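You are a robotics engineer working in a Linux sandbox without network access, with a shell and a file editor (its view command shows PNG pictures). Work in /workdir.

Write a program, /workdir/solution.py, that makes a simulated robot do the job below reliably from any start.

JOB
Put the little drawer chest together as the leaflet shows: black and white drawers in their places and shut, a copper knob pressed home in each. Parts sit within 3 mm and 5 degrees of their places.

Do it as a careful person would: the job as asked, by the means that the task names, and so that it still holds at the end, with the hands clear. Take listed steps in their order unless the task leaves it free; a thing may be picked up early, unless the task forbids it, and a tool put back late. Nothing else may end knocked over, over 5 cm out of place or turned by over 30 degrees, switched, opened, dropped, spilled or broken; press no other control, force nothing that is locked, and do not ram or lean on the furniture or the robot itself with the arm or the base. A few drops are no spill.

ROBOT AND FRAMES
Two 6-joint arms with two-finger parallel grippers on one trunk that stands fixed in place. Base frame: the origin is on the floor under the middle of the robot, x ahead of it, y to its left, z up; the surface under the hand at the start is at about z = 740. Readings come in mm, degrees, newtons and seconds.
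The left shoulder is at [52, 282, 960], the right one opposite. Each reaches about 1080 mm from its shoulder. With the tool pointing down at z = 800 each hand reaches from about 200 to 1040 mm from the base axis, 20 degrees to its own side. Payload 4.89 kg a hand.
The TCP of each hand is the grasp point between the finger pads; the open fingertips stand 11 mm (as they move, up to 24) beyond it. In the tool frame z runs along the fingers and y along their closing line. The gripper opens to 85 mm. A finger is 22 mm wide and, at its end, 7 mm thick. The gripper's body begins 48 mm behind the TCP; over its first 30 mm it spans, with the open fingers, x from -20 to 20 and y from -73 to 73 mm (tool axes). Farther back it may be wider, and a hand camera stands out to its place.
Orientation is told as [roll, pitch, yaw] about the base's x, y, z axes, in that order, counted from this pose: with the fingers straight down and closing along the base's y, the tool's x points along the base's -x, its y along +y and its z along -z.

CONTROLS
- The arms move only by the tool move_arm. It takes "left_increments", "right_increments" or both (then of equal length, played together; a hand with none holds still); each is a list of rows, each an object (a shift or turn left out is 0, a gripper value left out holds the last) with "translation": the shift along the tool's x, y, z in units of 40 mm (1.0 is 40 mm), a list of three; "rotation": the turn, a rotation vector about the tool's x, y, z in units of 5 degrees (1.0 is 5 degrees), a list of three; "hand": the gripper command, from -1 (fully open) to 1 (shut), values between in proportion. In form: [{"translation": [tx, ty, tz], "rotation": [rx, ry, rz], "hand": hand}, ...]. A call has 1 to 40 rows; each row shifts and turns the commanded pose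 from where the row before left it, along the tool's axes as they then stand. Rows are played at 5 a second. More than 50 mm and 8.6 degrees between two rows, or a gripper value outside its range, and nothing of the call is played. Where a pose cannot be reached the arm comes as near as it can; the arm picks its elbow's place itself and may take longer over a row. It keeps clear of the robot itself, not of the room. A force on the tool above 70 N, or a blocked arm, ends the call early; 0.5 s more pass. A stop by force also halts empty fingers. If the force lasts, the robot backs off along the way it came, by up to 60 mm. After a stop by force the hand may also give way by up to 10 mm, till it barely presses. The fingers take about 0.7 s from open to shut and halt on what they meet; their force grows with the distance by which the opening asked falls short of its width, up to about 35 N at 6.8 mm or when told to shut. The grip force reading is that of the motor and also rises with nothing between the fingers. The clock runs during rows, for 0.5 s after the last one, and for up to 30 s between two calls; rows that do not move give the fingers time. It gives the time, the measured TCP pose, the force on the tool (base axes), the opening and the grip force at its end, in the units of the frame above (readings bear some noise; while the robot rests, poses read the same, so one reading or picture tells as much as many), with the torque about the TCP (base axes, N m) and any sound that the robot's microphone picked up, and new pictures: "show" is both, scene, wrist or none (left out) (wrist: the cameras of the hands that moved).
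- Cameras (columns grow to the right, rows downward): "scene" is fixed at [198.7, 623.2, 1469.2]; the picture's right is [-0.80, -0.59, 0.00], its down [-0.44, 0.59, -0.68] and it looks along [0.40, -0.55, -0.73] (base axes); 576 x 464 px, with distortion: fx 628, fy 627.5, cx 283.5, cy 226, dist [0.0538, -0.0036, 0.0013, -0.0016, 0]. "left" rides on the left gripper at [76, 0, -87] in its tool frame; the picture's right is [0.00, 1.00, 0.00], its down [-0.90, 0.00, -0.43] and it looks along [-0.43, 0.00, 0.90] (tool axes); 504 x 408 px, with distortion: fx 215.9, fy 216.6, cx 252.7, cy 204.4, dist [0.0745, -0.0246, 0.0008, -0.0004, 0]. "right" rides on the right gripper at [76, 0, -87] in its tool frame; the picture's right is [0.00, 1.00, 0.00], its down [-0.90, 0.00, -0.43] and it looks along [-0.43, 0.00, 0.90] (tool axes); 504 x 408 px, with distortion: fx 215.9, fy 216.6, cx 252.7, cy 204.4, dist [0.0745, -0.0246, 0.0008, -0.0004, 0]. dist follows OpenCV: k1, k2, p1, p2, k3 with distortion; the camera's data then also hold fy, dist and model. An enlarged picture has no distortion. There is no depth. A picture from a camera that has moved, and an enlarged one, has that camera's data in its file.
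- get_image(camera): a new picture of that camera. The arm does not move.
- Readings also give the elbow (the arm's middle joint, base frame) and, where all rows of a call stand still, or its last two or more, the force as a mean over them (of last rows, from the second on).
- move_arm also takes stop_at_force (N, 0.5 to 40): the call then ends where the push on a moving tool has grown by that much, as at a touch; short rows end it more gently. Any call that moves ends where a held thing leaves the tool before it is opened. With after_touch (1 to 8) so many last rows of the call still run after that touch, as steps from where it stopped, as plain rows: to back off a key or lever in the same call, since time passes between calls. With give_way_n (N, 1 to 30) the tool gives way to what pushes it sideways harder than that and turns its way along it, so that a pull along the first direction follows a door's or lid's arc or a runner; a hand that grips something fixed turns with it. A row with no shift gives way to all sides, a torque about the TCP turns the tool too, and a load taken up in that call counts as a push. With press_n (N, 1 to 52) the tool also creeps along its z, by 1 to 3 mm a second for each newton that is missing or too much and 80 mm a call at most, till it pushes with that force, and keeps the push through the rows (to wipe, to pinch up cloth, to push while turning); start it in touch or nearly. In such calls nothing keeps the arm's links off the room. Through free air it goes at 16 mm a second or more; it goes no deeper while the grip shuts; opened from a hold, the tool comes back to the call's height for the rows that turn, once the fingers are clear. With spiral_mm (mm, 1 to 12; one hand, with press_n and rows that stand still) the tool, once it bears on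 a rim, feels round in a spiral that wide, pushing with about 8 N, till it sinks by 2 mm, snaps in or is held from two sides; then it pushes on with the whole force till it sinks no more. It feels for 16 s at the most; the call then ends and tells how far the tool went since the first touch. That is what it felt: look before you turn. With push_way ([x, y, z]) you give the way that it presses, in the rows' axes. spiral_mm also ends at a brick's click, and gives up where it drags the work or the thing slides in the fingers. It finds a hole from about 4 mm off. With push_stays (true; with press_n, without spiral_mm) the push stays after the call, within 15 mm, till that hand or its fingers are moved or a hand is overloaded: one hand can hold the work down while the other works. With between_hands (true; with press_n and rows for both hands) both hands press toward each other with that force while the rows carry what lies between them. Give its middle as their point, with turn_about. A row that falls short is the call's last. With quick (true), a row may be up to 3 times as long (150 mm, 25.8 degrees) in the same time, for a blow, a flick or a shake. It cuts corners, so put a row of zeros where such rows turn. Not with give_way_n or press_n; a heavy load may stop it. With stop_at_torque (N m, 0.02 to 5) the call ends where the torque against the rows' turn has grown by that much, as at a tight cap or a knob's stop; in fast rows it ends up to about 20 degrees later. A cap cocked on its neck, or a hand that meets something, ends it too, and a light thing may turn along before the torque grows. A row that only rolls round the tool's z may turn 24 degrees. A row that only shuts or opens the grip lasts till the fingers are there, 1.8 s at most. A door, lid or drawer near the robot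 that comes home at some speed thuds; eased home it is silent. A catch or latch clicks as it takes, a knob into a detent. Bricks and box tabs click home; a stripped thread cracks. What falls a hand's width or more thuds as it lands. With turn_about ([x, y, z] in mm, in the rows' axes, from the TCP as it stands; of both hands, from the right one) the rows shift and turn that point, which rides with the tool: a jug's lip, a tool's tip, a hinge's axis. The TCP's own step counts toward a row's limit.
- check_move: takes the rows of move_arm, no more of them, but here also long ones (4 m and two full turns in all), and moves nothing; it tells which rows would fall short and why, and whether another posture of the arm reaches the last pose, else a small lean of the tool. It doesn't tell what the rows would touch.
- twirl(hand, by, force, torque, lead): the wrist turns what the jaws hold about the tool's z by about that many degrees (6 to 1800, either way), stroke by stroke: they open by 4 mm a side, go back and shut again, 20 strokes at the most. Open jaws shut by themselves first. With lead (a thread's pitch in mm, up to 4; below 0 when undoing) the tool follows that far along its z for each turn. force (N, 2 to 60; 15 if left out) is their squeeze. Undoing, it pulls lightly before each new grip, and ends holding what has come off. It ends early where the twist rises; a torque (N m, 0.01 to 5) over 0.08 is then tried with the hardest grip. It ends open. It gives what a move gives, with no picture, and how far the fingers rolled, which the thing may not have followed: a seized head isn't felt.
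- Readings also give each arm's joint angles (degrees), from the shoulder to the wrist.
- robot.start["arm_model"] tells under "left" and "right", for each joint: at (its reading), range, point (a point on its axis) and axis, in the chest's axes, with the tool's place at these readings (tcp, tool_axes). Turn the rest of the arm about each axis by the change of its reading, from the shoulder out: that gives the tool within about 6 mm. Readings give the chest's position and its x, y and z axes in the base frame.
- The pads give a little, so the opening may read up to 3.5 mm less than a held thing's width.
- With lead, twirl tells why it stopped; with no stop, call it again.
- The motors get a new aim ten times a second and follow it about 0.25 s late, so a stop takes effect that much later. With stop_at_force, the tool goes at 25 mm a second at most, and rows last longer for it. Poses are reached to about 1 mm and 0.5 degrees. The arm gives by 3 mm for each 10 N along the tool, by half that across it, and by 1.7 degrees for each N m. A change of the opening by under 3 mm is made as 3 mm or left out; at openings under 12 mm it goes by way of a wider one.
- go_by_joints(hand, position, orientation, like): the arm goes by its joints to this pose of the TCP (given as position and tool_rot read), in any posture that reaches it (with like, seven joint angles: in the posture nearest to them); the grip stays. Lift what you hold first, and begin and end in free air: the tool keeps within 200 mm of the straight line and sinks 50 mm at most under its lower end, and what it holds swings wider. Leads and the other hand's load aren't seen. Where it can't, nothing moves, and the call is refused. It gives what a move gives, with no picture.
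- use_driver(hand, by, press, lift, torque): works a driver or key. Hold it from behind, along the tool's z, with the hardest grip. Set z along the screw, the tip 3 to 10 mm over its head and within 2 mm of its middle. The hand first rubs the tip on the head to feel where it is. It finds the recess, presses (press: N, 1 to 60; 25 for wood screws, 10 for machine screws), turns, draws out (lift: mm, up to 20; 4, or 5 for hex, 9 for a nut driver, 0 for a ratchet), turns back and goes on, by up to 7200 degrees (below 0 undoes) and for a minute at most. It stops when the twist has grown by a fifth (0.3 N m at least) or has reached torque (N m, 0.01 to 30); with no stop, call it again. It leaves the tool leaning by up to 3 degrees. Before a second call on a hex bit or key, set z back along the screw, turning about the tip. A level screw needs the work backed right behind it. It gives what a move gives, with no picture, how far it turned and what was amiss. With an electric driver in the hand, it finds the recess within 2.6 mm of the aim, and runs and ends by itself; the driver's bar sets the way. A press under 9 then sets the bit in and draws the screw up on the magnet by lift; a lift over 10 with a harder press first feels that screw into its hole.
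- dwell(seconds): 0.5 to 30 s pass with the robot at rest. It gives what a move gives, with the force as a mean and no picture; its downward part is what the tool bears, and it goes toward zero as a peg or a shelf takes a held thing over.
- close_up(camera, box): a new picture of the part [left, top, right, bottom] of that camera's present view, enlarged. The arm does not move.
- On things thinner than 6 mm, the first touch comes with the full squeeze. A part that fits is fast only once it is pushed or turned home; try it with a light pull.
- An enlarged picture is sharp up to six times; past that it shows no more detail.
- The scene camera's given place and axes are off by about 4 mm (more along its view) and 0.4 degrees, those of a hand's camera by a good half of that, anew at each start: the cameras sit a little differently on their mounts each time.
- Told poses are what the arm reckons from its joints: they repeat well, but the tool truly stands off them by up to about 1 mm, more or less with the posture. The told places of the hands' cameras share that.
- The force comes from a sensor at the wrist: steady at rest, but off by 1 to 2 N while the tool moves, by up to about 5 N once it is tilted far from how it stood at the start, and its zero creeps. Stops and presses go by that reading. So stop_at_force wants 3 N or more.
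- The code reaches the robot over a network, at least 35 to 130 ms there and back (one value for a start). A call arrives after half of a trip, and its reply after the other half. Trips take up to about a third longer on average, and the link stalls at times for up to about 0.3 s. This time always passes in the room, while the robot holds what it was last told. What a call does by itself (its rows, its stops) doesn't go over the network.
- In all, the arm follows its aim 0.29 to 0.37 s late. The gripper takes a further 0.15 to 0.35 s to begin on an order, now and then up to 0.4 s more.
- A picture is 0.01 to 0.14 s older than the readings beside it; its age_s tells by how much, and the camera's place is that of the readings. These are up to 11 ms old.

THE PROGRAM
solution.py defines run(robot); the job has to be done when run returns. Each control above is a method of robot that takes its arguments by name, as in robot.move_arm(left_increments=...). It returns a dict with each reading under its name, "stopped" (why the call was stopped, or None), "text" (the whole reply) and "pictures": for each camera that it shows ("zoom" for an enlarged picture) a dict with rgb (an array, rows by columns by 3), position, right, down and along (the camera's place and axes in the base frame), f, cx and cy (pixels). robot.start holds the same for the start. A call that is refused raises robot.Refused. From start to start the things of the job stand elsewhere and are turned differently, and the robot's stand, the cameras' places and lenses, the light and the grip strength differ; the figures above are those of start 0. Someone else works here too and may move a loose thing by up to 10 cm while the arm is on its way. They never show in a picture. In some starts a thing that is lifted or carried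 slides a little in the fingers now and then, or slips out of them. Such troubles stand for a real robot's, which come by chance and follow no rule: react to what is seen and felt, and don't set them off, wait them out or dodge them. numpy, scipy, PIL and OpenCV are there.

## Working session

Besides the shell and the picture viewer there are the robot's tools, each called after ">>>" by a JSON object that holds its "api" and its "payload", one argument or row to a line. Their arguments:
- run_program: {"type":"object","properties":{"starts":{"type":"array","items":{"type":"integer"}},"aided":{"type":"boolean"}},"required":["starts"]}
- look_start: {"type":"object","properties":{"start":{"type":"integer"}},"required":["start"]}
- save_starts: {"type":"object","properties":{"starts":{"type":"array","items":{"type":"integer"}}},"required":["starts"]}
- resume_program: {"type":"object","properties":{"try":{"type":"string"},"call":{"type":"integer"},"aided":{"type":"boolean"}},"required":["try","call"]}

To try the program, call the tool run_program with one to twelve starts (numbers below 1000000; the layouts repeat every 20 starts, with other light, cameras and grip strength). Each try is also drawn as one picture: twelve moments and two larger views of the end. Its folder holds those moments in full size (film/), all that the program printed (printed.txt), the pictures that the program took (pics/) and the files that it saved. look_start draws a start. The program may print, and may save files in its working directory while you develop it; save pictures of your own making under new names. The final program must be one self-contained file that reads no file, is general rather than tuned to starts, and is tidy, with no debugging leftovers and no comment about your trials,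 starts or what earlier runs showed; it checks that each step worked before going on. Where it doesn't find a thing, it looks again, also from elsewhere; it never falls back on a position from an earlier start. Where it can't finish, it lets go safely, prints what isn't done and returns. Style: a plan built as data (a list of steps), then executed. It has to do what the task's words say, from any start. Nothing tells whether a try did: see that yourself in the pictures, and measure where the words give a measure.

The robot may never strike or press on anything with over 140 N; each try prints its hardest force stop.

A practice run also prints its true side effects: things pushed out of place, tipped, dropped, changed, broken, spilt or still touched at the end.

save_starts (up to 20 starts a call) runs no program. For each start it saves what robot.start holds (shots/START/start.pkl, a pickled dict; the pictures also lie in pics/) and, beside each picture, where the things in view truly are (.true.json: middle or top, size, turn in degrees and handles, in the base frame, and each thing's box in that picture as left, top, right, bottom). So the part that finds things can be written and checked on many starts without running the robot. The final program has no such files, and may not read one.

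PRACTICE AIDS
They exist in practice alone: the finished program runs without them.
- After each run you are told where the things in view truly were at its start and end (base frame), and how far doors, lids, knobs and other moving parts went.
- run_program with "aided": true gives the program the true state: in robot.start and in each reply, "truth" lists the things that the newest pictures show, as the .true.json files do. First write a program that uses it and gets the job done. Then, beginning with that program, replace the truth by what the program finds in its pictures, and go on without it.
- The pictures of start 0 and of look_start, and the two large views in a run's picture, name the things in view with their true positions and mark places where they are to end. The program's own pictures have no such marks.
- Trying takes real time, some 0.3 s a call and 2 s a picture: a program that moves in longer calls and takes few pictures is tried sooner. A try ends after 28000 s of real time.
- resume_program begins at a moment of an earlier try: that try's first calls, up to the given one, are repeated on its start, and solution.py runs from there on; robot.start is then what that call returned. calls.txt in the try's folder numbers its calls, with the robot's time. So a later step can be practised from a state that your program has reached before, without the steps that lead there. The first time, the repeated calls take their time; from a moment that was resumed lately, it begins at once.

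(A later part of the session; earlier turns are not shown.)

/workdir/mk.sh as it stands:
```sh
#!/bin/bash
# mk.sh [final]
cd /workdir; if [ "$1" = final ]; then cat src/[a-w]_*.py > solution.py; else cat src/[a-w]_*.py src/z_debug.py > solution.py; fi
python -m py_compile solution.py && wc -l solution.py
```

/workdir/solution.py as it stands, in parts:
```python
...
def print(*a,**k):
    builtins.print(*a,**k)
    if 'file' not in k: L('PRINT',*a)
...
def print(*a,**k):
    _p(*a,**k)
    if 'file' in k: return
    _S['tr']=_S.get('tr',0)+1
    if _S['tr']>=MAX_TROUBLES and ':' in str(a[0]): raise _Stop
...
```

```bash
cd /workdir && ./mk.sh final; awk 'length>120' solution.py | wc -l; grep -n -i "debug\|open(\|truth\|pickle\|imwrite\|start [0-9]\|trial\|tried\b" solution.py | cut -c1-160; python -m pyflakes solution.py 2>&1 | head
```

```text
1592 solution.py
0
358:        trials = pixels + np.einsum("npk,gk->gnp", shifts, grid)
359:        return place @ frame(*grid[self.match(trials, normals, max(radius / 6, 1)).argmax()])
378:        span tells how far each of the six figures may be off. Near and far searches are both tried.
python3.13: No module named pyflakes
```

>>> {"api": "run_program", "payload": {
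  "starts": [120,122,123,127,131,137,138,139,125,128,129,136]
}}

```text
start 120: the program ran to its end; ended at 775 s after 428 calls; force stops 0; side effects: none; picture: runs/041_start120/film.png
truly, at the start (base frame, mm): chest frame middle [468.0, 79.0, 798.0], turned 97.0 degrees; black mini drawer middle [674.0, 332.0, 762.0], turned -85.0 degrees; white mini drawer middle [525.0, 273.0, 762.0], turned -94.0 degrees; white mini drawer middle [492.0, -56.0, 762.0], turned -66.0 degrees; black mini drawer middle [562.0, -186.0, 762.0], turned -80.0 degrees; copper knob middle [596.0, 47.0, 750.0], turned 173.0 degrees; copper knob middle [594.0, -107.0, 750.0], turned -146.0 degrees; copper knob middle [691.0, 163.0, 750.0], turned -15.0 degrees; copper knob middle [603.0, 104.0, 750.0], turned -36.0 degrees; knob block middle [690.0, -150.0, 748.0], turned -90.0 degrees
truly, at the end (base frame, mm): chest frame middle [519.0, 91.0, 798.0], turned -90.0 degrees; black mini drawer middle [515.0, 60.0, 828.0], turned -90.0 degrees; white mini drawer middle [514.0, 123.0, 828.0], turned -90.0 degrees; white mini drawer middle [514.0, 60.0, 782.0], turned -90.0 degrees; black mini drawer middle [514.0, 123.0, 782.0], turned -90.0 degrees; copper knob middle [461.0, 123.0, 781.0], turned 118.0 degrees; copper knob middle [462.0, 60.0, 827.0], turned -91.0 degrees; copper knob middle [461.0, 123.0, 827.0], turned 106.0 degrees; copper knob middle [461.0, 60.0, 781.0], turned 92.0 degrees; ball cage middle [560.0, -510.0, 752.0], turned -80.0 degrees; turntable base middle [570.0, -760.0, 778.0], turned -90.0 degrees
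The chest is put together.

start 122: the program ran to its end; ended at 1013 s after 505 calls; force stops 0; side effects: none; picture: runs/041_start122/film.png
truly, at the start (base frame, mm): chest frame middle [679.0, 195.0, 798.0], turned 158.0 degrees; black mini drawer middle [534.0, 479.0, 762.0], turned -119.0 degrees; white mini drawer middle [679.0, 342.0, 762.0], turned -90.0 degrees; white mini drawer middle [617.0, 41.0, 762.0], turned -107.0 degrees; black mini drawer middle [618.0, -84.0, 762.0], turned -133.0 degrees; copper knob middle [534.0, 119.0, 750.0], turned 70.0 degrees; copper knob middle [497.0, 234.0, 750.0], turned 54.0 degrees; copper knob middle [768.0, 76.0, 750.0], turned -150.0 degrees; copper knob middle [809.0, 198.0, 750.0], turned 98.0 degrees; knob block middle [740.0, -50.0, 748.0], turned -90.0 degrees
truly, at the end (base frame, mm): chest frame middle [656.0, 192.0, 798.0], turned -92.0 degrees; black mini drawer middle [650.0, 162.0, 828.0], turned -92.0 degrees; white mini drawer middle [652.0, 224.0, 828.0], turned -92.0 degrees; white mini drawer middle [650.0, 160.0, 782.0], turned -92.0 degrees; black mini drawer middle [652.0, 224.0, 782.0], turned -92.0 degrees; copper knob middle [597.0, 162.0, 781.0], turned -93.0 degrees; copper knob middle [599.0, 225.0, 781.0], turned -90.0 degrees; copper knob middle [599.0, 226.0, 827.0], turned 86.0 degrees; copper knob middle [597.0, 164.0, 827.0], turned 90.0 degrees; turntable base middle [620.0, -660.0, 778.0], turned -90.0 degrees
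The chest is put together.

start 123: the program ran to its end; ended at 1108 s after 541 calls; force stops 0; side effects: none; picture: runs/041_start123/film.png
truly, at the start (base frame, mm): chest frame middle [655.0, 74.0, 798.0], turned 20.0 degrees; black mini drawer middle [597.0, 336.0, 762.0], turned -59.0 degrees; white mini drawer middle [669.0, 227.0, 762.0], turned -89.0 degrees; white mini drawer middle [508.0, -9.0, 762.0], turned -85.0 degrees; black mini drawer middle [627.0, -195.0, 762.0], turned -103.0 degrees; copper knob middle [671.0, -414.0, 750.0], turned -38.0 degrees; copper knob middle [540.0, -141.0, 750.0], turned -132.0 degrees; copper knob middle [802.0, -59.0, 750.0], turned 157.0 degrees; copper knob middle [449.0, -129.0, 750.0], turned 15.0 degrees; knob block middle [740.0, -200.0, 748.0], turned -90.0 degrees
truly, at the end (base frame, mm): chest frame middle [616.0, 109.0, 798.0], turned -89.0 degrees; black mini drawer middle [610.0, 139.0, 782.0], turned -89.0 degrees; white mini drawer middle [610.0, 140.0, 828.0], turned -89.0 degrees; white mini drawer middle [611.0, 77.0, 782.0], turned -89.0 degrees; black mini drawer middle [611.0, 78.0, 828.0], turned -89.0 degrees; copper knob middle [558.0, 139.0, 827.0], turned 93.0 degrees; copper knob middle [558.0, 76.0, 781.0], turned -90.0 degrees; copper knob middle [559.0, 77.0, 827.0], turned -86.0 degrees; copper knob middle [557.0, 138.0, 781.0], turned 176.0 degrees; ball cage middle [610.0, -560.0, 752.0], turned -80.0 degrees
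put in the bottom right knob: the knob slipped out of the right hand
put in the top right knob: the knob slipped out of the right hand
The chest is put together.

start 127: the program ran to its end; ended at 1040 s after 521 calls; force stops 0; side effects: none; picture: runs/041_start127/film.png
truly, at the start (base frame, mm): chest frame middle [776.0, 164.0, 798.0], turned 138.0 degrees; black mini drawer middle [587.0, 472.0, 762.0], turned -49.0 degrees; white mini drawer middle [777.0, 319.0, 762.0], turned -60.0 degrees; white mini drawer middle [660.0, 7.0, 762.0], turned -87.0 degrees; black mini drawer middle [699.0, -89.0, 762.0], turned -89.0 degrees; copper knob middle [662.0, 115.0, 750.0], turned -1.0 degrees; copper knob middle [604.0, -172.0, 750.0], turned 149.0 degrees; copper knob middle [840.0, -90.0, 750.0], turned 75.0 degrees; copper knob middle [485.0, 63.0, 750.0], turned 65.0 degrees; ball cage middle [660.0, -410.0, 752.0], turned -80.0 degrees; knob block middle [790.0, -50.0, 748.0], turned -90.0 degrees; steel ball middle [802.0, -351.0, 762.0], turned 90.0 degrees
truly, at the end (base frame, mm): chest frame middle [658.0, 171.0, 798.0], turned -90.0 degrees; black mini drawer middle [653.0, 140.0, 828.0], turned -90.0 degrees; white mini drawer middle [653.0, 201.0, 828.0], turned -90.0 degrees; white mini drawer middle [653.0, 140.0, 782.0], turned -90.0 degrees; black mini drawer middle [652.0, 201.0, 782.0], turned -90.0 degrees; copper knob middle [600.0, 140.0, 781.0], turned -96.0 degrees; copper knob middle [600.0, 201.0, 827.0], turned 91.0 degrees; copper knob middle [601.0, 140.0, 827.0], turned -91.0 degrees; copper knob middle [600.0, 201.0, 781.0], turned 109.0 degrees
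put in the top left knob: the knob slipped out of the right hand
The chest is put together.

start 131: the program ran to its end; ended at 1086 s after 543 calls; force stops 0; side effects: none; picture: runs/041_start131/film.png
truly, at the start (base frame, mm): chest frame middle [618.0, 79.0, 798.0], turned 127.0 degrees; black mini drawer middle [565.0, 371.0, 762.0], turned -123.0 degrees; white mini drawer middle [475.0, 238.0, 762.0], turned -98.0 degrees; white mini drawer middle [557.0, -68.0, 762.0], turned -90.0 degrees; black mini drawer middle [432.0, -111.0, 762.0], turned -92.0 degrees; copper knob middle [461.0, 78.0, 750.0], turned -153.0 degrees; copper knob middle [787.0, -251.0, 750.0], turned -37.0 degrees; copper knob middle [745.0, 1.0, 750.0], turned 47.0 degrees; copper knob middle [692.0, 204.0, 750.0], turned -134.0 degrees; knob block middle [690.0, -150.0, 748.0], turned -90.0 degrees
truly, at the end (base frame, mm): chest frame middle [637.0, 71.0, 798.0], turned -89.0 degrees; black mini drawer middle [633.0, 39.0, 828.0], turned -89.0 degrees; white mini drawer middle [632.0, 101.0, 828.0], turned -89.0 degrees; white mini drawer middle [632.0, 40.0, 782.0], turned -89.0 degrees; black mini drawer middle [632.0, 101.0, 782.0], turned -89.0 degrees; copper knob middle [579.0, 101.0, 781.0], turned -89.0 degrees; copper knob middle [580.0, 40.0, 781.0], turned 94.0 degrees; copper knob middle [580.0, 39.0, 827.0], turned 93.0 degrees; copper knob middle [579.0, 101.0, 827.0], turned -93.0 degrees; ball cage middle [560.0, -510.0, 752.0], turned -80.0 degrees; turntable base middle [570.0, -760.0, 778.0], turned -90.0 degrees
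stand the chest facing the robot: the knob is not where it was expected
put in the top right knob: the knob is not where it was expected
The chest is put together.

start 137: the program ran to its end; ended at 1278 s after 667 calls; force stops 0; side effects: none; picture: runs/041_start137/film.png
truly, at the start (base frame, mm): chest frame middle [674.0, 208.0, 798.0], turned -87.0 degrees; black mini drawer middle [562.0, 486.0, 762.0], turned -123.0 degrees; white mini drawer middle [639.0, 361.0, 762.0], turned -96.0 degrees; white mini drawer middle [632.0, 20.0, 762.0], turned -88.0 degrees; black mini drawer middle [480.0, -29.0, 762.0], turned -101.0 degrees; copper knob middle [582.0, 93.0, 750.0], turned 58.0 degrees; copper knob middle [440.0, 230.0, 750.0], turned 25.0 degrees; copper knob middle [476.0, -121.0, 750.0], turned 40.0 degrees; copper knob middle [649.0, 97.0, 750.0], turned -147.0 degrees; knob block middle [740.0, -50.0, 748.0], turned -90.0 degrees
truly, at the end (base frame, mm): chest frame middle [571.0, 190.0, 798.0], turned -89.0 degrees; black mini drawer middle [566.0, 159.0, 828.0], turned -89.0 degrees; white mini drawer middle [566.0, 221.0, 828.0], turned -89.0 degrees; white mini drawer middle [566.0, 160.0, 782.0], turned -89.0 degrees; black mini drawer middle [565.0, 221.0, 782.0], turned -90.0 degrees; copper knob middle [513.0, 159.0, 781.0], turned 118.0 degrees; copper knob middle [512.0, 220.0, 781.0], turned -90.0 degrees; copper knob middle [513.0, 220.0, 827.0], turned -108.0 degrees; copper knob middle [514.0, 159.0, 827.0], turned 94.0 degrees; turntable base middle [620.0, -660.0, 778.0], turned -90.0 degrees
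put in the bottom left drawer: the drawer has slid in the fingers
put in the top right drawer: the drawer has slid in the fingers
put in the top right drawer: the drawer has slid in the fingers
The chest is put together.

start 138: the program ran to its end; ended at 1114 s after 558 calls; force stops 0; side effects: none; picture: runs/041_start138/film.png
truly, at the start (base frame, mm): chest frame middle [732.0, 203.0, 798.0], turned 98.0 degrees; black mini drawer middle [489.0, 320.0, 762.0], turned -92.0 degrees; white mini drawer middle [541.0, 196.0, 762.0], turned -80.0 degrees; white mini drawer middle [526.0, 92.0, 762.0], turned -71.0 degrees; black mini drawer middle [561.0, -42.0, 762.0], turned -78.0 degrees; copper knob middle [624.0, 153.0, 750.0], turned 96.0 degrees; copper knob middle [727.0, 92.0, 750.0], turned -110.0 degrees; copper knob middle [646.0, 46.0, 750.0], turned -139.0 degrees; copper knob middle [613.0, -179.0, 750.0], turned 19.0 degrees; knob block middle [740.0, -100.0, 748.0], turned -90.0 degrees; steel ball middle [752.0, -401.0, 762.0], turned 90.0 degrees; steel ball middle [798.0, -401.0, 762.0], turned 90.0 degrees; ball cage middle [610.0, -460.0, 752.0], turned -80.0 degrees; steel ball middle [752.0, -447.0, 762.0], turned 90.0 degrees; steel ball middle [798.0, -447.0, 762.0], turned 90.0 degrees; steel ball middle [752.0, -493.0, 762.0], turned 90.0 degrees
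truly, at the end (base frame, mm): chest frame middle [657.0, 192.0, 798.0], turned -91.0 degrees; black mini drawer middle [653.0, 222.0, 782.0], turned -92.0 degrees; white mini drawer middle [653.0, 222.0, 828.0], turned -92.0 degrees; white mini drawer middle [651.0, 160.0, 782.0], turned -91.0 degrees; black mini drawer middle [652.0, 161.0, 828.0], turned -91.0 degrees; copper knob middle [600.0, 224.0, 781.0], turned -93.0 degrees; copper knob middle [599.0, 162.0, 827.0], turned 88.0 degrees; copper knob middle [600.0, 223.0, 827.0], turned 89.0 degrees; copper knob middle [598.0, 161.0, 781.0], turned 102.0 degrees; turntable base middle [620.0, -710.0, 778.0], turned -90.0 degrees; ball cage middle [610.0, -460.0, 752.0], turned -80.0 degrees
stand the chest facing the robot: the knob is not where it was expected
put in the top right knob: the knob slipped out of the left hand
The chest is put together.

start 139: the program ran to its end; ended at 799 s after 421 calls; force stops 0; side effects: none; picture: runs/041_start139/film.png
truly, at the start (base frame, mm): chest frame middle [571.0, 98.0, 798.0], turned -77.0 degrees; black mini drawer middle [547.0, 348.0, 762.0], turned -69.0 degrees; white mini drawer middle [453.0, 224.0, 762.0], turned -95.0 degrees; white mini drawer middle [497.0, -90.0, 762.0], turned -90.0 degrees; black mini drawer middle [568.0, -203.0, 762.0], turned -84.0 degrees; copper knob middle [722.0, -18.0, 750.0], turned 60.0 degrees; copper knob middle [746.0, -151.0, 750.0], turned 67.0 degrees; copper knob middle [469.0, 114.0, 750.0], turned -120.0 degrees; copper knob middle [681.0, 163.0, 750.0], turned -18.0 degrees; knob block middle [690.0, -150.0, 748.0], turned -90.0 degrees
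truly, at the end (base frame, mm): chest frame middle [595.0, 92.0, 798.0], turned -91.0 degrees; black mini drawer middle [590.0, 123.0, 782.0], turned -91.0 degrees; white mini drawer middle [589.0, 60.0, 782.0], turned -92.0 degrees; white mini drawer middle [591.0, 122.0, 828.0], turned -91.0 degrees; black mini drawer middle [589.0, 61.0, 828.0], turned -91.0 degrees; copper knob middle [536.0, 62.0, 781.0], turned -125.0 degrees; copper knob middle [538.0, 123.0, 827.0], turned 96.0 degrees; copper knob middle [537.0, 124.0, 781.0], turned 89.0 degrees; copper knob middle [537.0, 62.0, 827.0], turned -113.0 degrees; ball cage middle [560.0, -510.0, 752.0], turned -80.0 degrees; turntable base middle [570.0, -760.0, 778.0], turned -90.0 degrees
The chest is put together.

start 125: the program ran to its end; ended at 927 s after 487 calls; force stops 0; side effects: none; picture: runs/041_start125/film.png
truly, at the start (base frame, mm): chest frame middle [608.0, 144.0, 798.0], turned -6.0 degrees; black mini drawer middle [628.0, 473.0, 762.0], turned -53.0 degrees; white mini drawer middle [605.0, 346.0, 762.0], turned -111.0 degrees; white mini drawer middle [618.0, 18.0, 762.0], turned -98.0 degrees; black mini drawer middle [648.0, -113.0, 762.0], turned -115.0 degrees; copper knob middle [720.0, 236.0, 750.0], turned -158.0 degrees; copper knob middle [741.0, 97.0, 750.0], turned 100.0 degrees; copper knob middle [836.0, -203.0, 750.0], turned 128.0 degrees; copper knob middle [535.0, -2.0, 750.0], turned -120.0 degrees; ball cage middle [610.0, -410.0, 752.0], turned -80.0 degrees; knob block middle [740.0, -50.0, 748.0], turned -90.0 degrees; steel ball middle [752.0, -351.0, 762.0], turned 90.0 degrees; drawer chest leaflet middle [883.0, 129.0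, 873.0], turned -93.0 degrees
truly, at the end (base frame, mm): chest frame middle [616.0, 150.0, 798.0], turned -90.0 degrees; black mini drawer middle [611.0, 120.0, 828.0], turned -90.0 degrees; white mini drawer middle [611.0, 180.0, 828.0], turned -90.0 degrees; white mini drawer middle [611.0, 119.0, 782.0], turned -90.0 degrees; black mini drawer middle [610.0, 181.0, 782.0], turned -89.0 degrees; copper knob middle [558.0, 119.0, 827.0], turned 93.0 degrees; copper knob middle [557.0, 181.0, 781.0], turned 129.0 degrees; copper knob middle [558.0, 118.0, 781.0], turned 100.0 degrees; copper knob middle [558.0, 180.0, 827.0], turned 92.0 degrees; turntable base middle [620.0, -660.0, 778.0], turned -90.0 degrees
The chest is put together.

start 128: the program ran to its end; ended at 1251 s after 611 calls; force stops 0; side effects: none; picture: runs/041_start128/film.png
truly, at the start (base frame, mm): chest frame middle [530.0, 92.0, 798.0], turned 121.0 degrees; black mini drawer middle [717.0, 373.0, 762.0], turned -67.0 degrees; white mini drawer middle [601.0, 250.0, 762.0], turned -102.0 degrees; white mini drawer middle [675.0, -2.0, 762.0], turned -90.0 degrees; black mini drawer middle [610.0, -103.0, 762.0], turned -131.0 degrees; copper knob middle [784.0, 202.0, 750.0], turned -157.0 degrees; copper knob middle [657.0, 108.0, 750.0], turned 13.0 degrees; copper knob middle [778.0, 14.0, 750.0], turned -153.0 degrees; copper knob middle [624.0, -264.0, 750.0], turned 139.0 degrees; knob block middle [740.0, -150.0, 748.0], turned -90.0 degrees; steel ball middle [752.0, -451.0, 762.0], turned 90.0 degrees
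truly, at the end (base frame, mm): chest frame middle [559.0, 90.0, 798.0], turned -93.0 degrees; black mini drawer middle [553.0, 60.0, 828.0], turned -93.0 degrees; white mini drawer middle [553.0, 59.0, 782.0], turned -93.0 degrees; white mini drawer middle [556.0, 122.0, 828.0], turned -93.0 degrees; black mini drawer middle [556.0, 122.0, 782.0], turned -93.0 degrees; copper knob middle [501.0, 62.0, 827.0], turned 87.0 degrees; copper knob middle [500.0, 62.0, 781.0], turned -95.0 degrees; copper knob middle [503.0, 125.0, 827.0], turned -94.0 degrees; copper knob middle [503.0, 125.0, 781.0], turned 89.0 degrees; ball cage middle [610.0, -510.0, 752.0], turned -80.0 degrees
put in the top left drawer: the drawer has slid in the fingers
put in the top right knob: the knob slipped out of the right hand
The chest is put together.

start 129: the program ran to its end; ended at 887 s after 485 calls; force stops 0; side effects: none; picture: runs/041_start129/film.png
truly, at the start (base frame, mm): chest frame middle [688.0, 121.0, 798.0], turned 91.0 degrees; black mini drawer middle [472.0, 312.0, 762.0], turned -74.0 degrees; white mini drawer middle [462.0, 158.0, 762.0], turned -72.0 degrees; white mini drawer middle [592.0, -152.0, 762.0], turned -89.0 degrees; black mini drawer middle [466.0, -164.0, 762.0], turned -84.0 degrees; copper knob middle [552.0, 29.0, 750.0], turned -58.0 degrees; copper knob middle [751.0, -62.0, 750.0], turned -38.0 degrees; copper knob middle [639.0, -22.0, 750.0], turned -174.0 degrees; copper knob middle [466.0, -52.0, 750.0], turned 107.0 degrees; knob block middle [690.0, -200.0, 748.0], turned -90.0 degrees; steel ball middle [702.0, -501.0, 762.0], turned 90.0 degrees; steel ball middle [748.0, -501.0, 762.0], turned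 90.0 degrees; steel ball middle [702.0, -547.0, 762.0], turned 90.0 degrees; ball cage middle [560.0, -560.0, 752.0], turned -80.0 degrees; steel ball middle [748.0, -547.0, 762.0], turned 90.0 degrees
truly, at the end (base frame, mm): chest frame middle [655.0, 153.0, 798.0], turned -91.0 degrees; black mini drawer middle [650.0, 184.0, 782.0], turned -91.0 degrees; white mini drawer middle [649.0, 122.0, 782.0], turned -91.0 degrees; white mini drawer middle [651.0, 184.0, 828.0], turned -91.0 degrees; black mini drawer middle [649.0, 123.0, 828.0], turned -91.0 degrees; copper knob middle [598.0, 185.0, 827.0], turned -133.0 degrees; copper knob middle [597.0, 124.0, 827.0], turned 94.0 degrees; copper knob middle [597.0, 185.0, 781.0], turned 107.0 degrees; copper knob middle [596.0, 123.0, 781.0], turned 91.0 degrees; ball cage middle [560.0, -560.0, 752.0], turned -80.0 degrees; turntable base middle [570.0, -810.0, 778.0], turned -90.0 degrees
put in the top left drawer: the drawer slipped out of the right hand
The chest is put together.

start 136: the program ran to its end; ended at 881 s after 482 calls; force stops 0; side effects: none; picture: runs/041_start136/film.png
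truly, at the start (base frame, mm): chest frame middle [684.0, 211.0, 798.0], turned -81.0 degrees; black mini drawer middle [675.0, 376.0, 762.0], turned -112.0 degrees; white mini drawer middle [550.0, 235.0, 762.0], turned -119.0 degrees; white mini drawer middle [573.0, -96.0, 762.0], turned -96.0 degrees; black mini drawer middle [545.0, -211.0, 762.0], turned -112.0 degrees; copper knob middle [410.0, -34.0, 750.0], turned -169.0 degrees; copper knob middle [536.0, 18.0, 750.0], turned 166.0 degrees; copper knob middle [643.0, 8.0, 750.0], turned -57.0 degrees; copper knob middle [574.0, 85.0, 750.0], turned -81.0 degrees; knob block middle [690.0, -150.0, 748.0], turned -90.0 degrees; steel ball middle [702.0, -451.0, 762.0], turned 90.0 degrees; steel ball middle [748.0, -451.0, 762.0], turned 90.0 degrees; steel ball middle [702.0, -497.0, 762.0], turned 90.0 degrees; steel ball middle [748.0, -497.0, 762.0], turned 90.0 degrees
truly, at the end (base frame, mm): chest frame middle [634.0, 190.0, 798.0], turned -91.0 degrees; black mini drawer middle [629.0, 159.0, 828.0], turned -91.0 degrees; white mini drawer middle [628.0, 159.0, 782.0], turned -91.0 degrees; white mini drawer middle [630.0, 221.0, 828.0], turned -91.0 degrees; black mini drawer middle [629.0, 221.0, 782.0], turned -91.0 degrees; copper knob middle [576.0, 160.0, 781.0], turned 99.0 degrees; copper knob middle [576.0, 222.0, 781.0], turned 170.0 degrees; copper knob middle [576.0, 160.0, 827.0], turned -92.0 degrees; copper knob middle [577.0, 221.0, 827.0], turned -92.0 degrees; ball cage middle [560.0, -510.0, 752.0], turned -80.0 degrees; turntable base middle [570.0, -760.0, 778.0], turned -90.0 degrees
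The chest is put together.
```

```bash
cd /workdir; cmp solution.py runs/041_start136/solution.py && echo "solution.py is the tested file"; python - <<'EOF'
import glob,cv2,numpy as np
tiles=[]
for d in sorted(glob.glob('/workdir/runs/041_start*')):
    ps=sorted(glob.glob(d+'/pics/*_zoom.png'),key=lambda p:int(p.split('/')[-1].split('_')[0]))
    im=cv2.resize(cv2.rotate(cv2.imread(ps[-5]),cv2.ROTATE_180),(315,255))
    cv2.putText(im,d[-3:],(4,20),0,.7,(255,0,0),2); tiles.append(im)
grid=np.vstack([np.hstack(tiles[i:i+4]) for i in (0,4,8)])
cv2.imwrite('/workdir/v/ends.png',grid)
f=sorted(glob.glob('/workdir/runs/041_start136/film/*'))
print(f[:2])
im=cv2.imread(f[0]); h,w=im.shape[:2]
cv2.imwrite('/workdir/v/leaf.png',cv2.resize(im[int(h*.24):int(h*.72),int(w*.53):],None,fx=3.5,fy=3.5,interpolation=cv2.INTER_CUBIC))
EOF
```

```text
solution.py is the tested file
['/workdir/runs/041_start136/film/00_0s.png', '/workdir/runs/041_start136/film/01_36s.png']
```

View /workdir/v/ends.png

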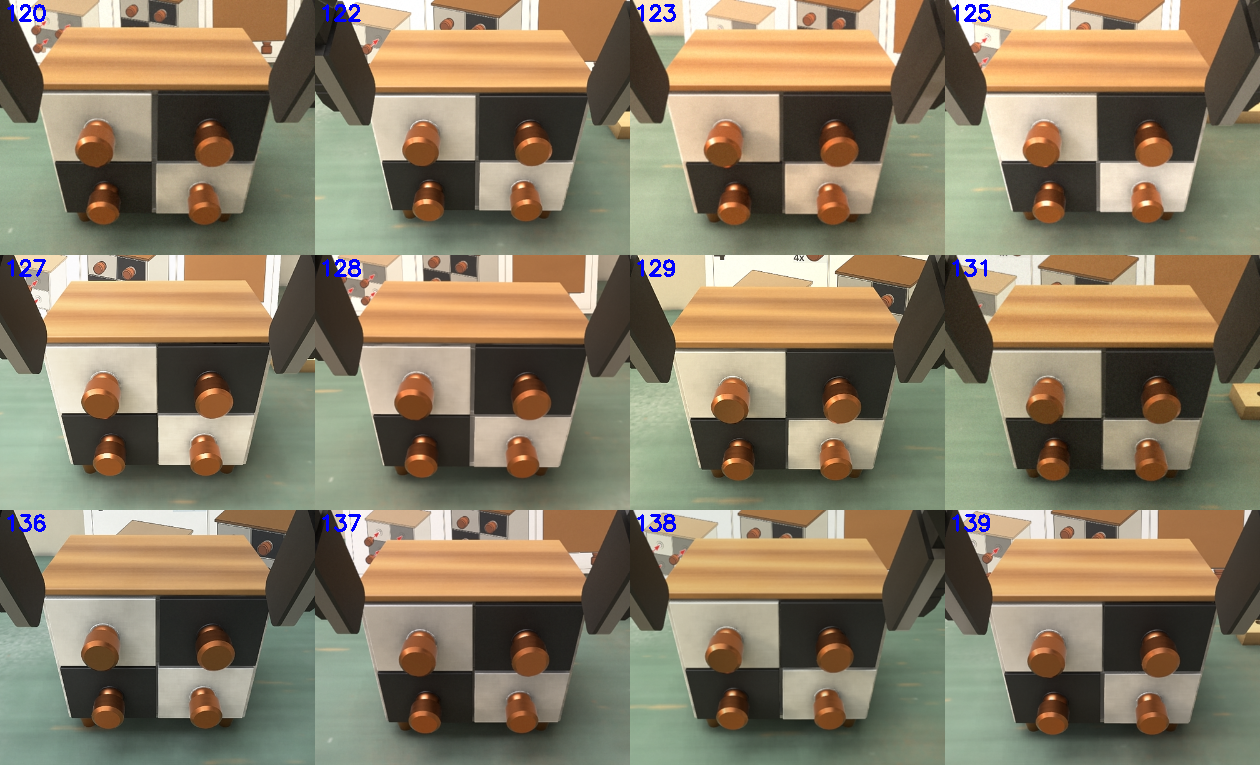

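View /workdir/v/leaf.png

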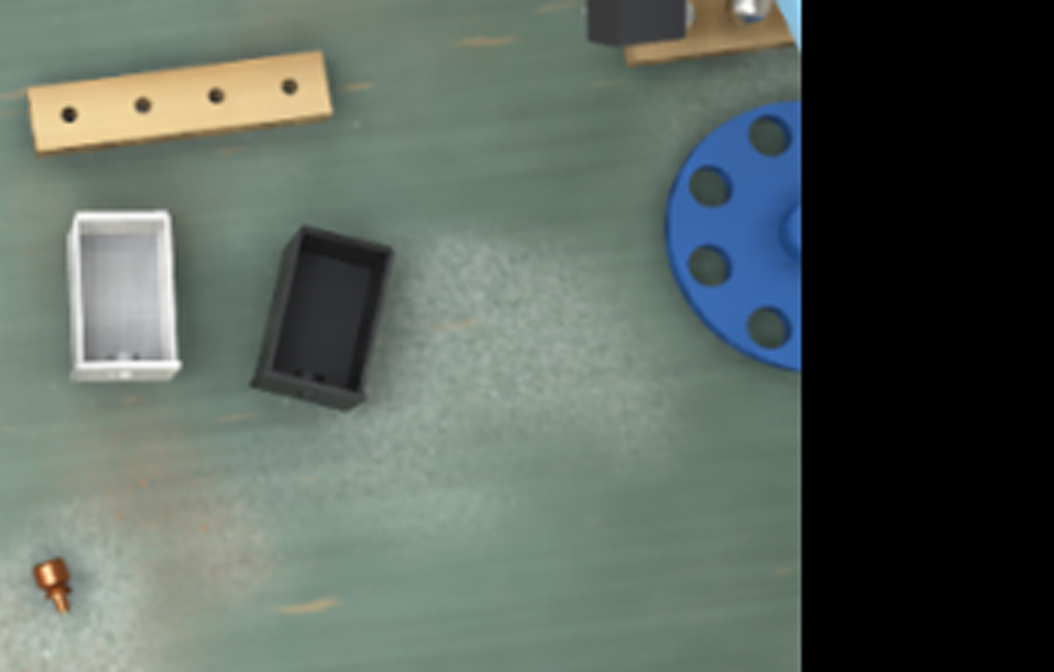

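```bash
cd /workdir && python - <<'EOF'
import cv2
im=cv2.imread('runs/039_start76/film.png')
cv2.imwrite('v/leaf.png',cv2.resize(im[700:890,330:568],None,fx=4.5,fy=4.5,interpolation=cv2.INTER_CUBIC))
EOF
```

```text
(no output)
```

View /workdir/v/leaf.png

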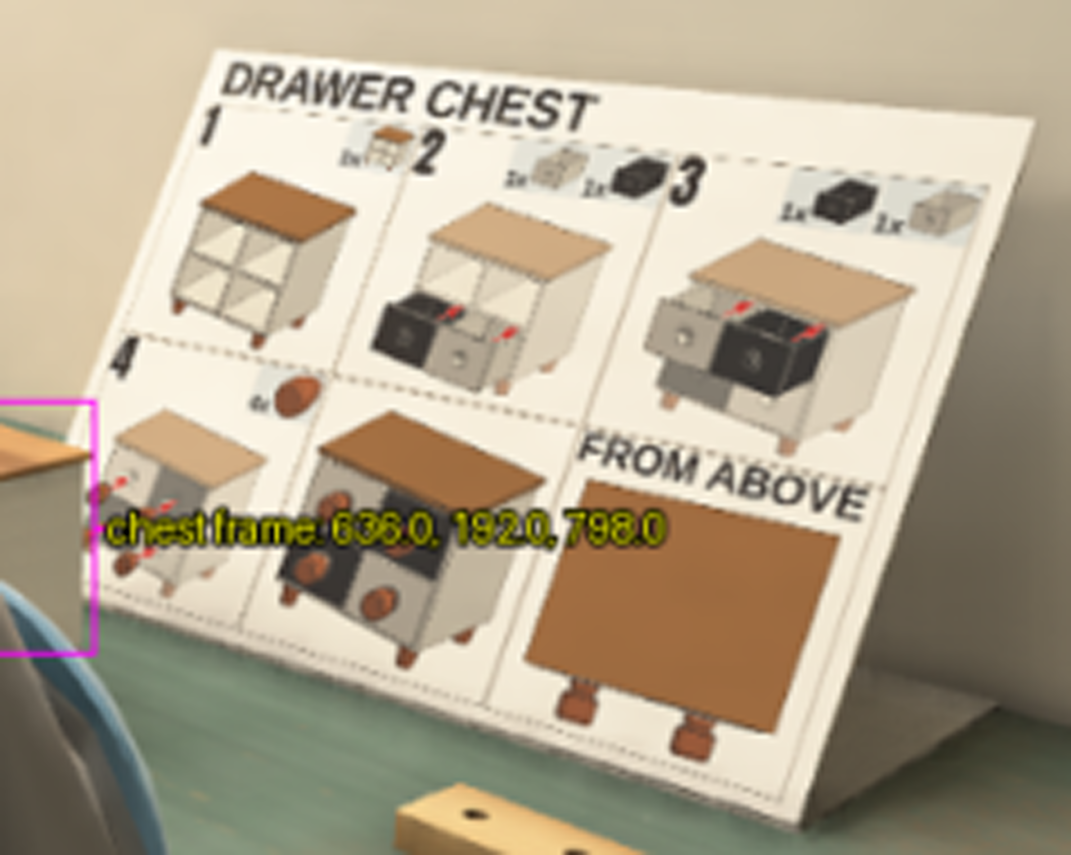

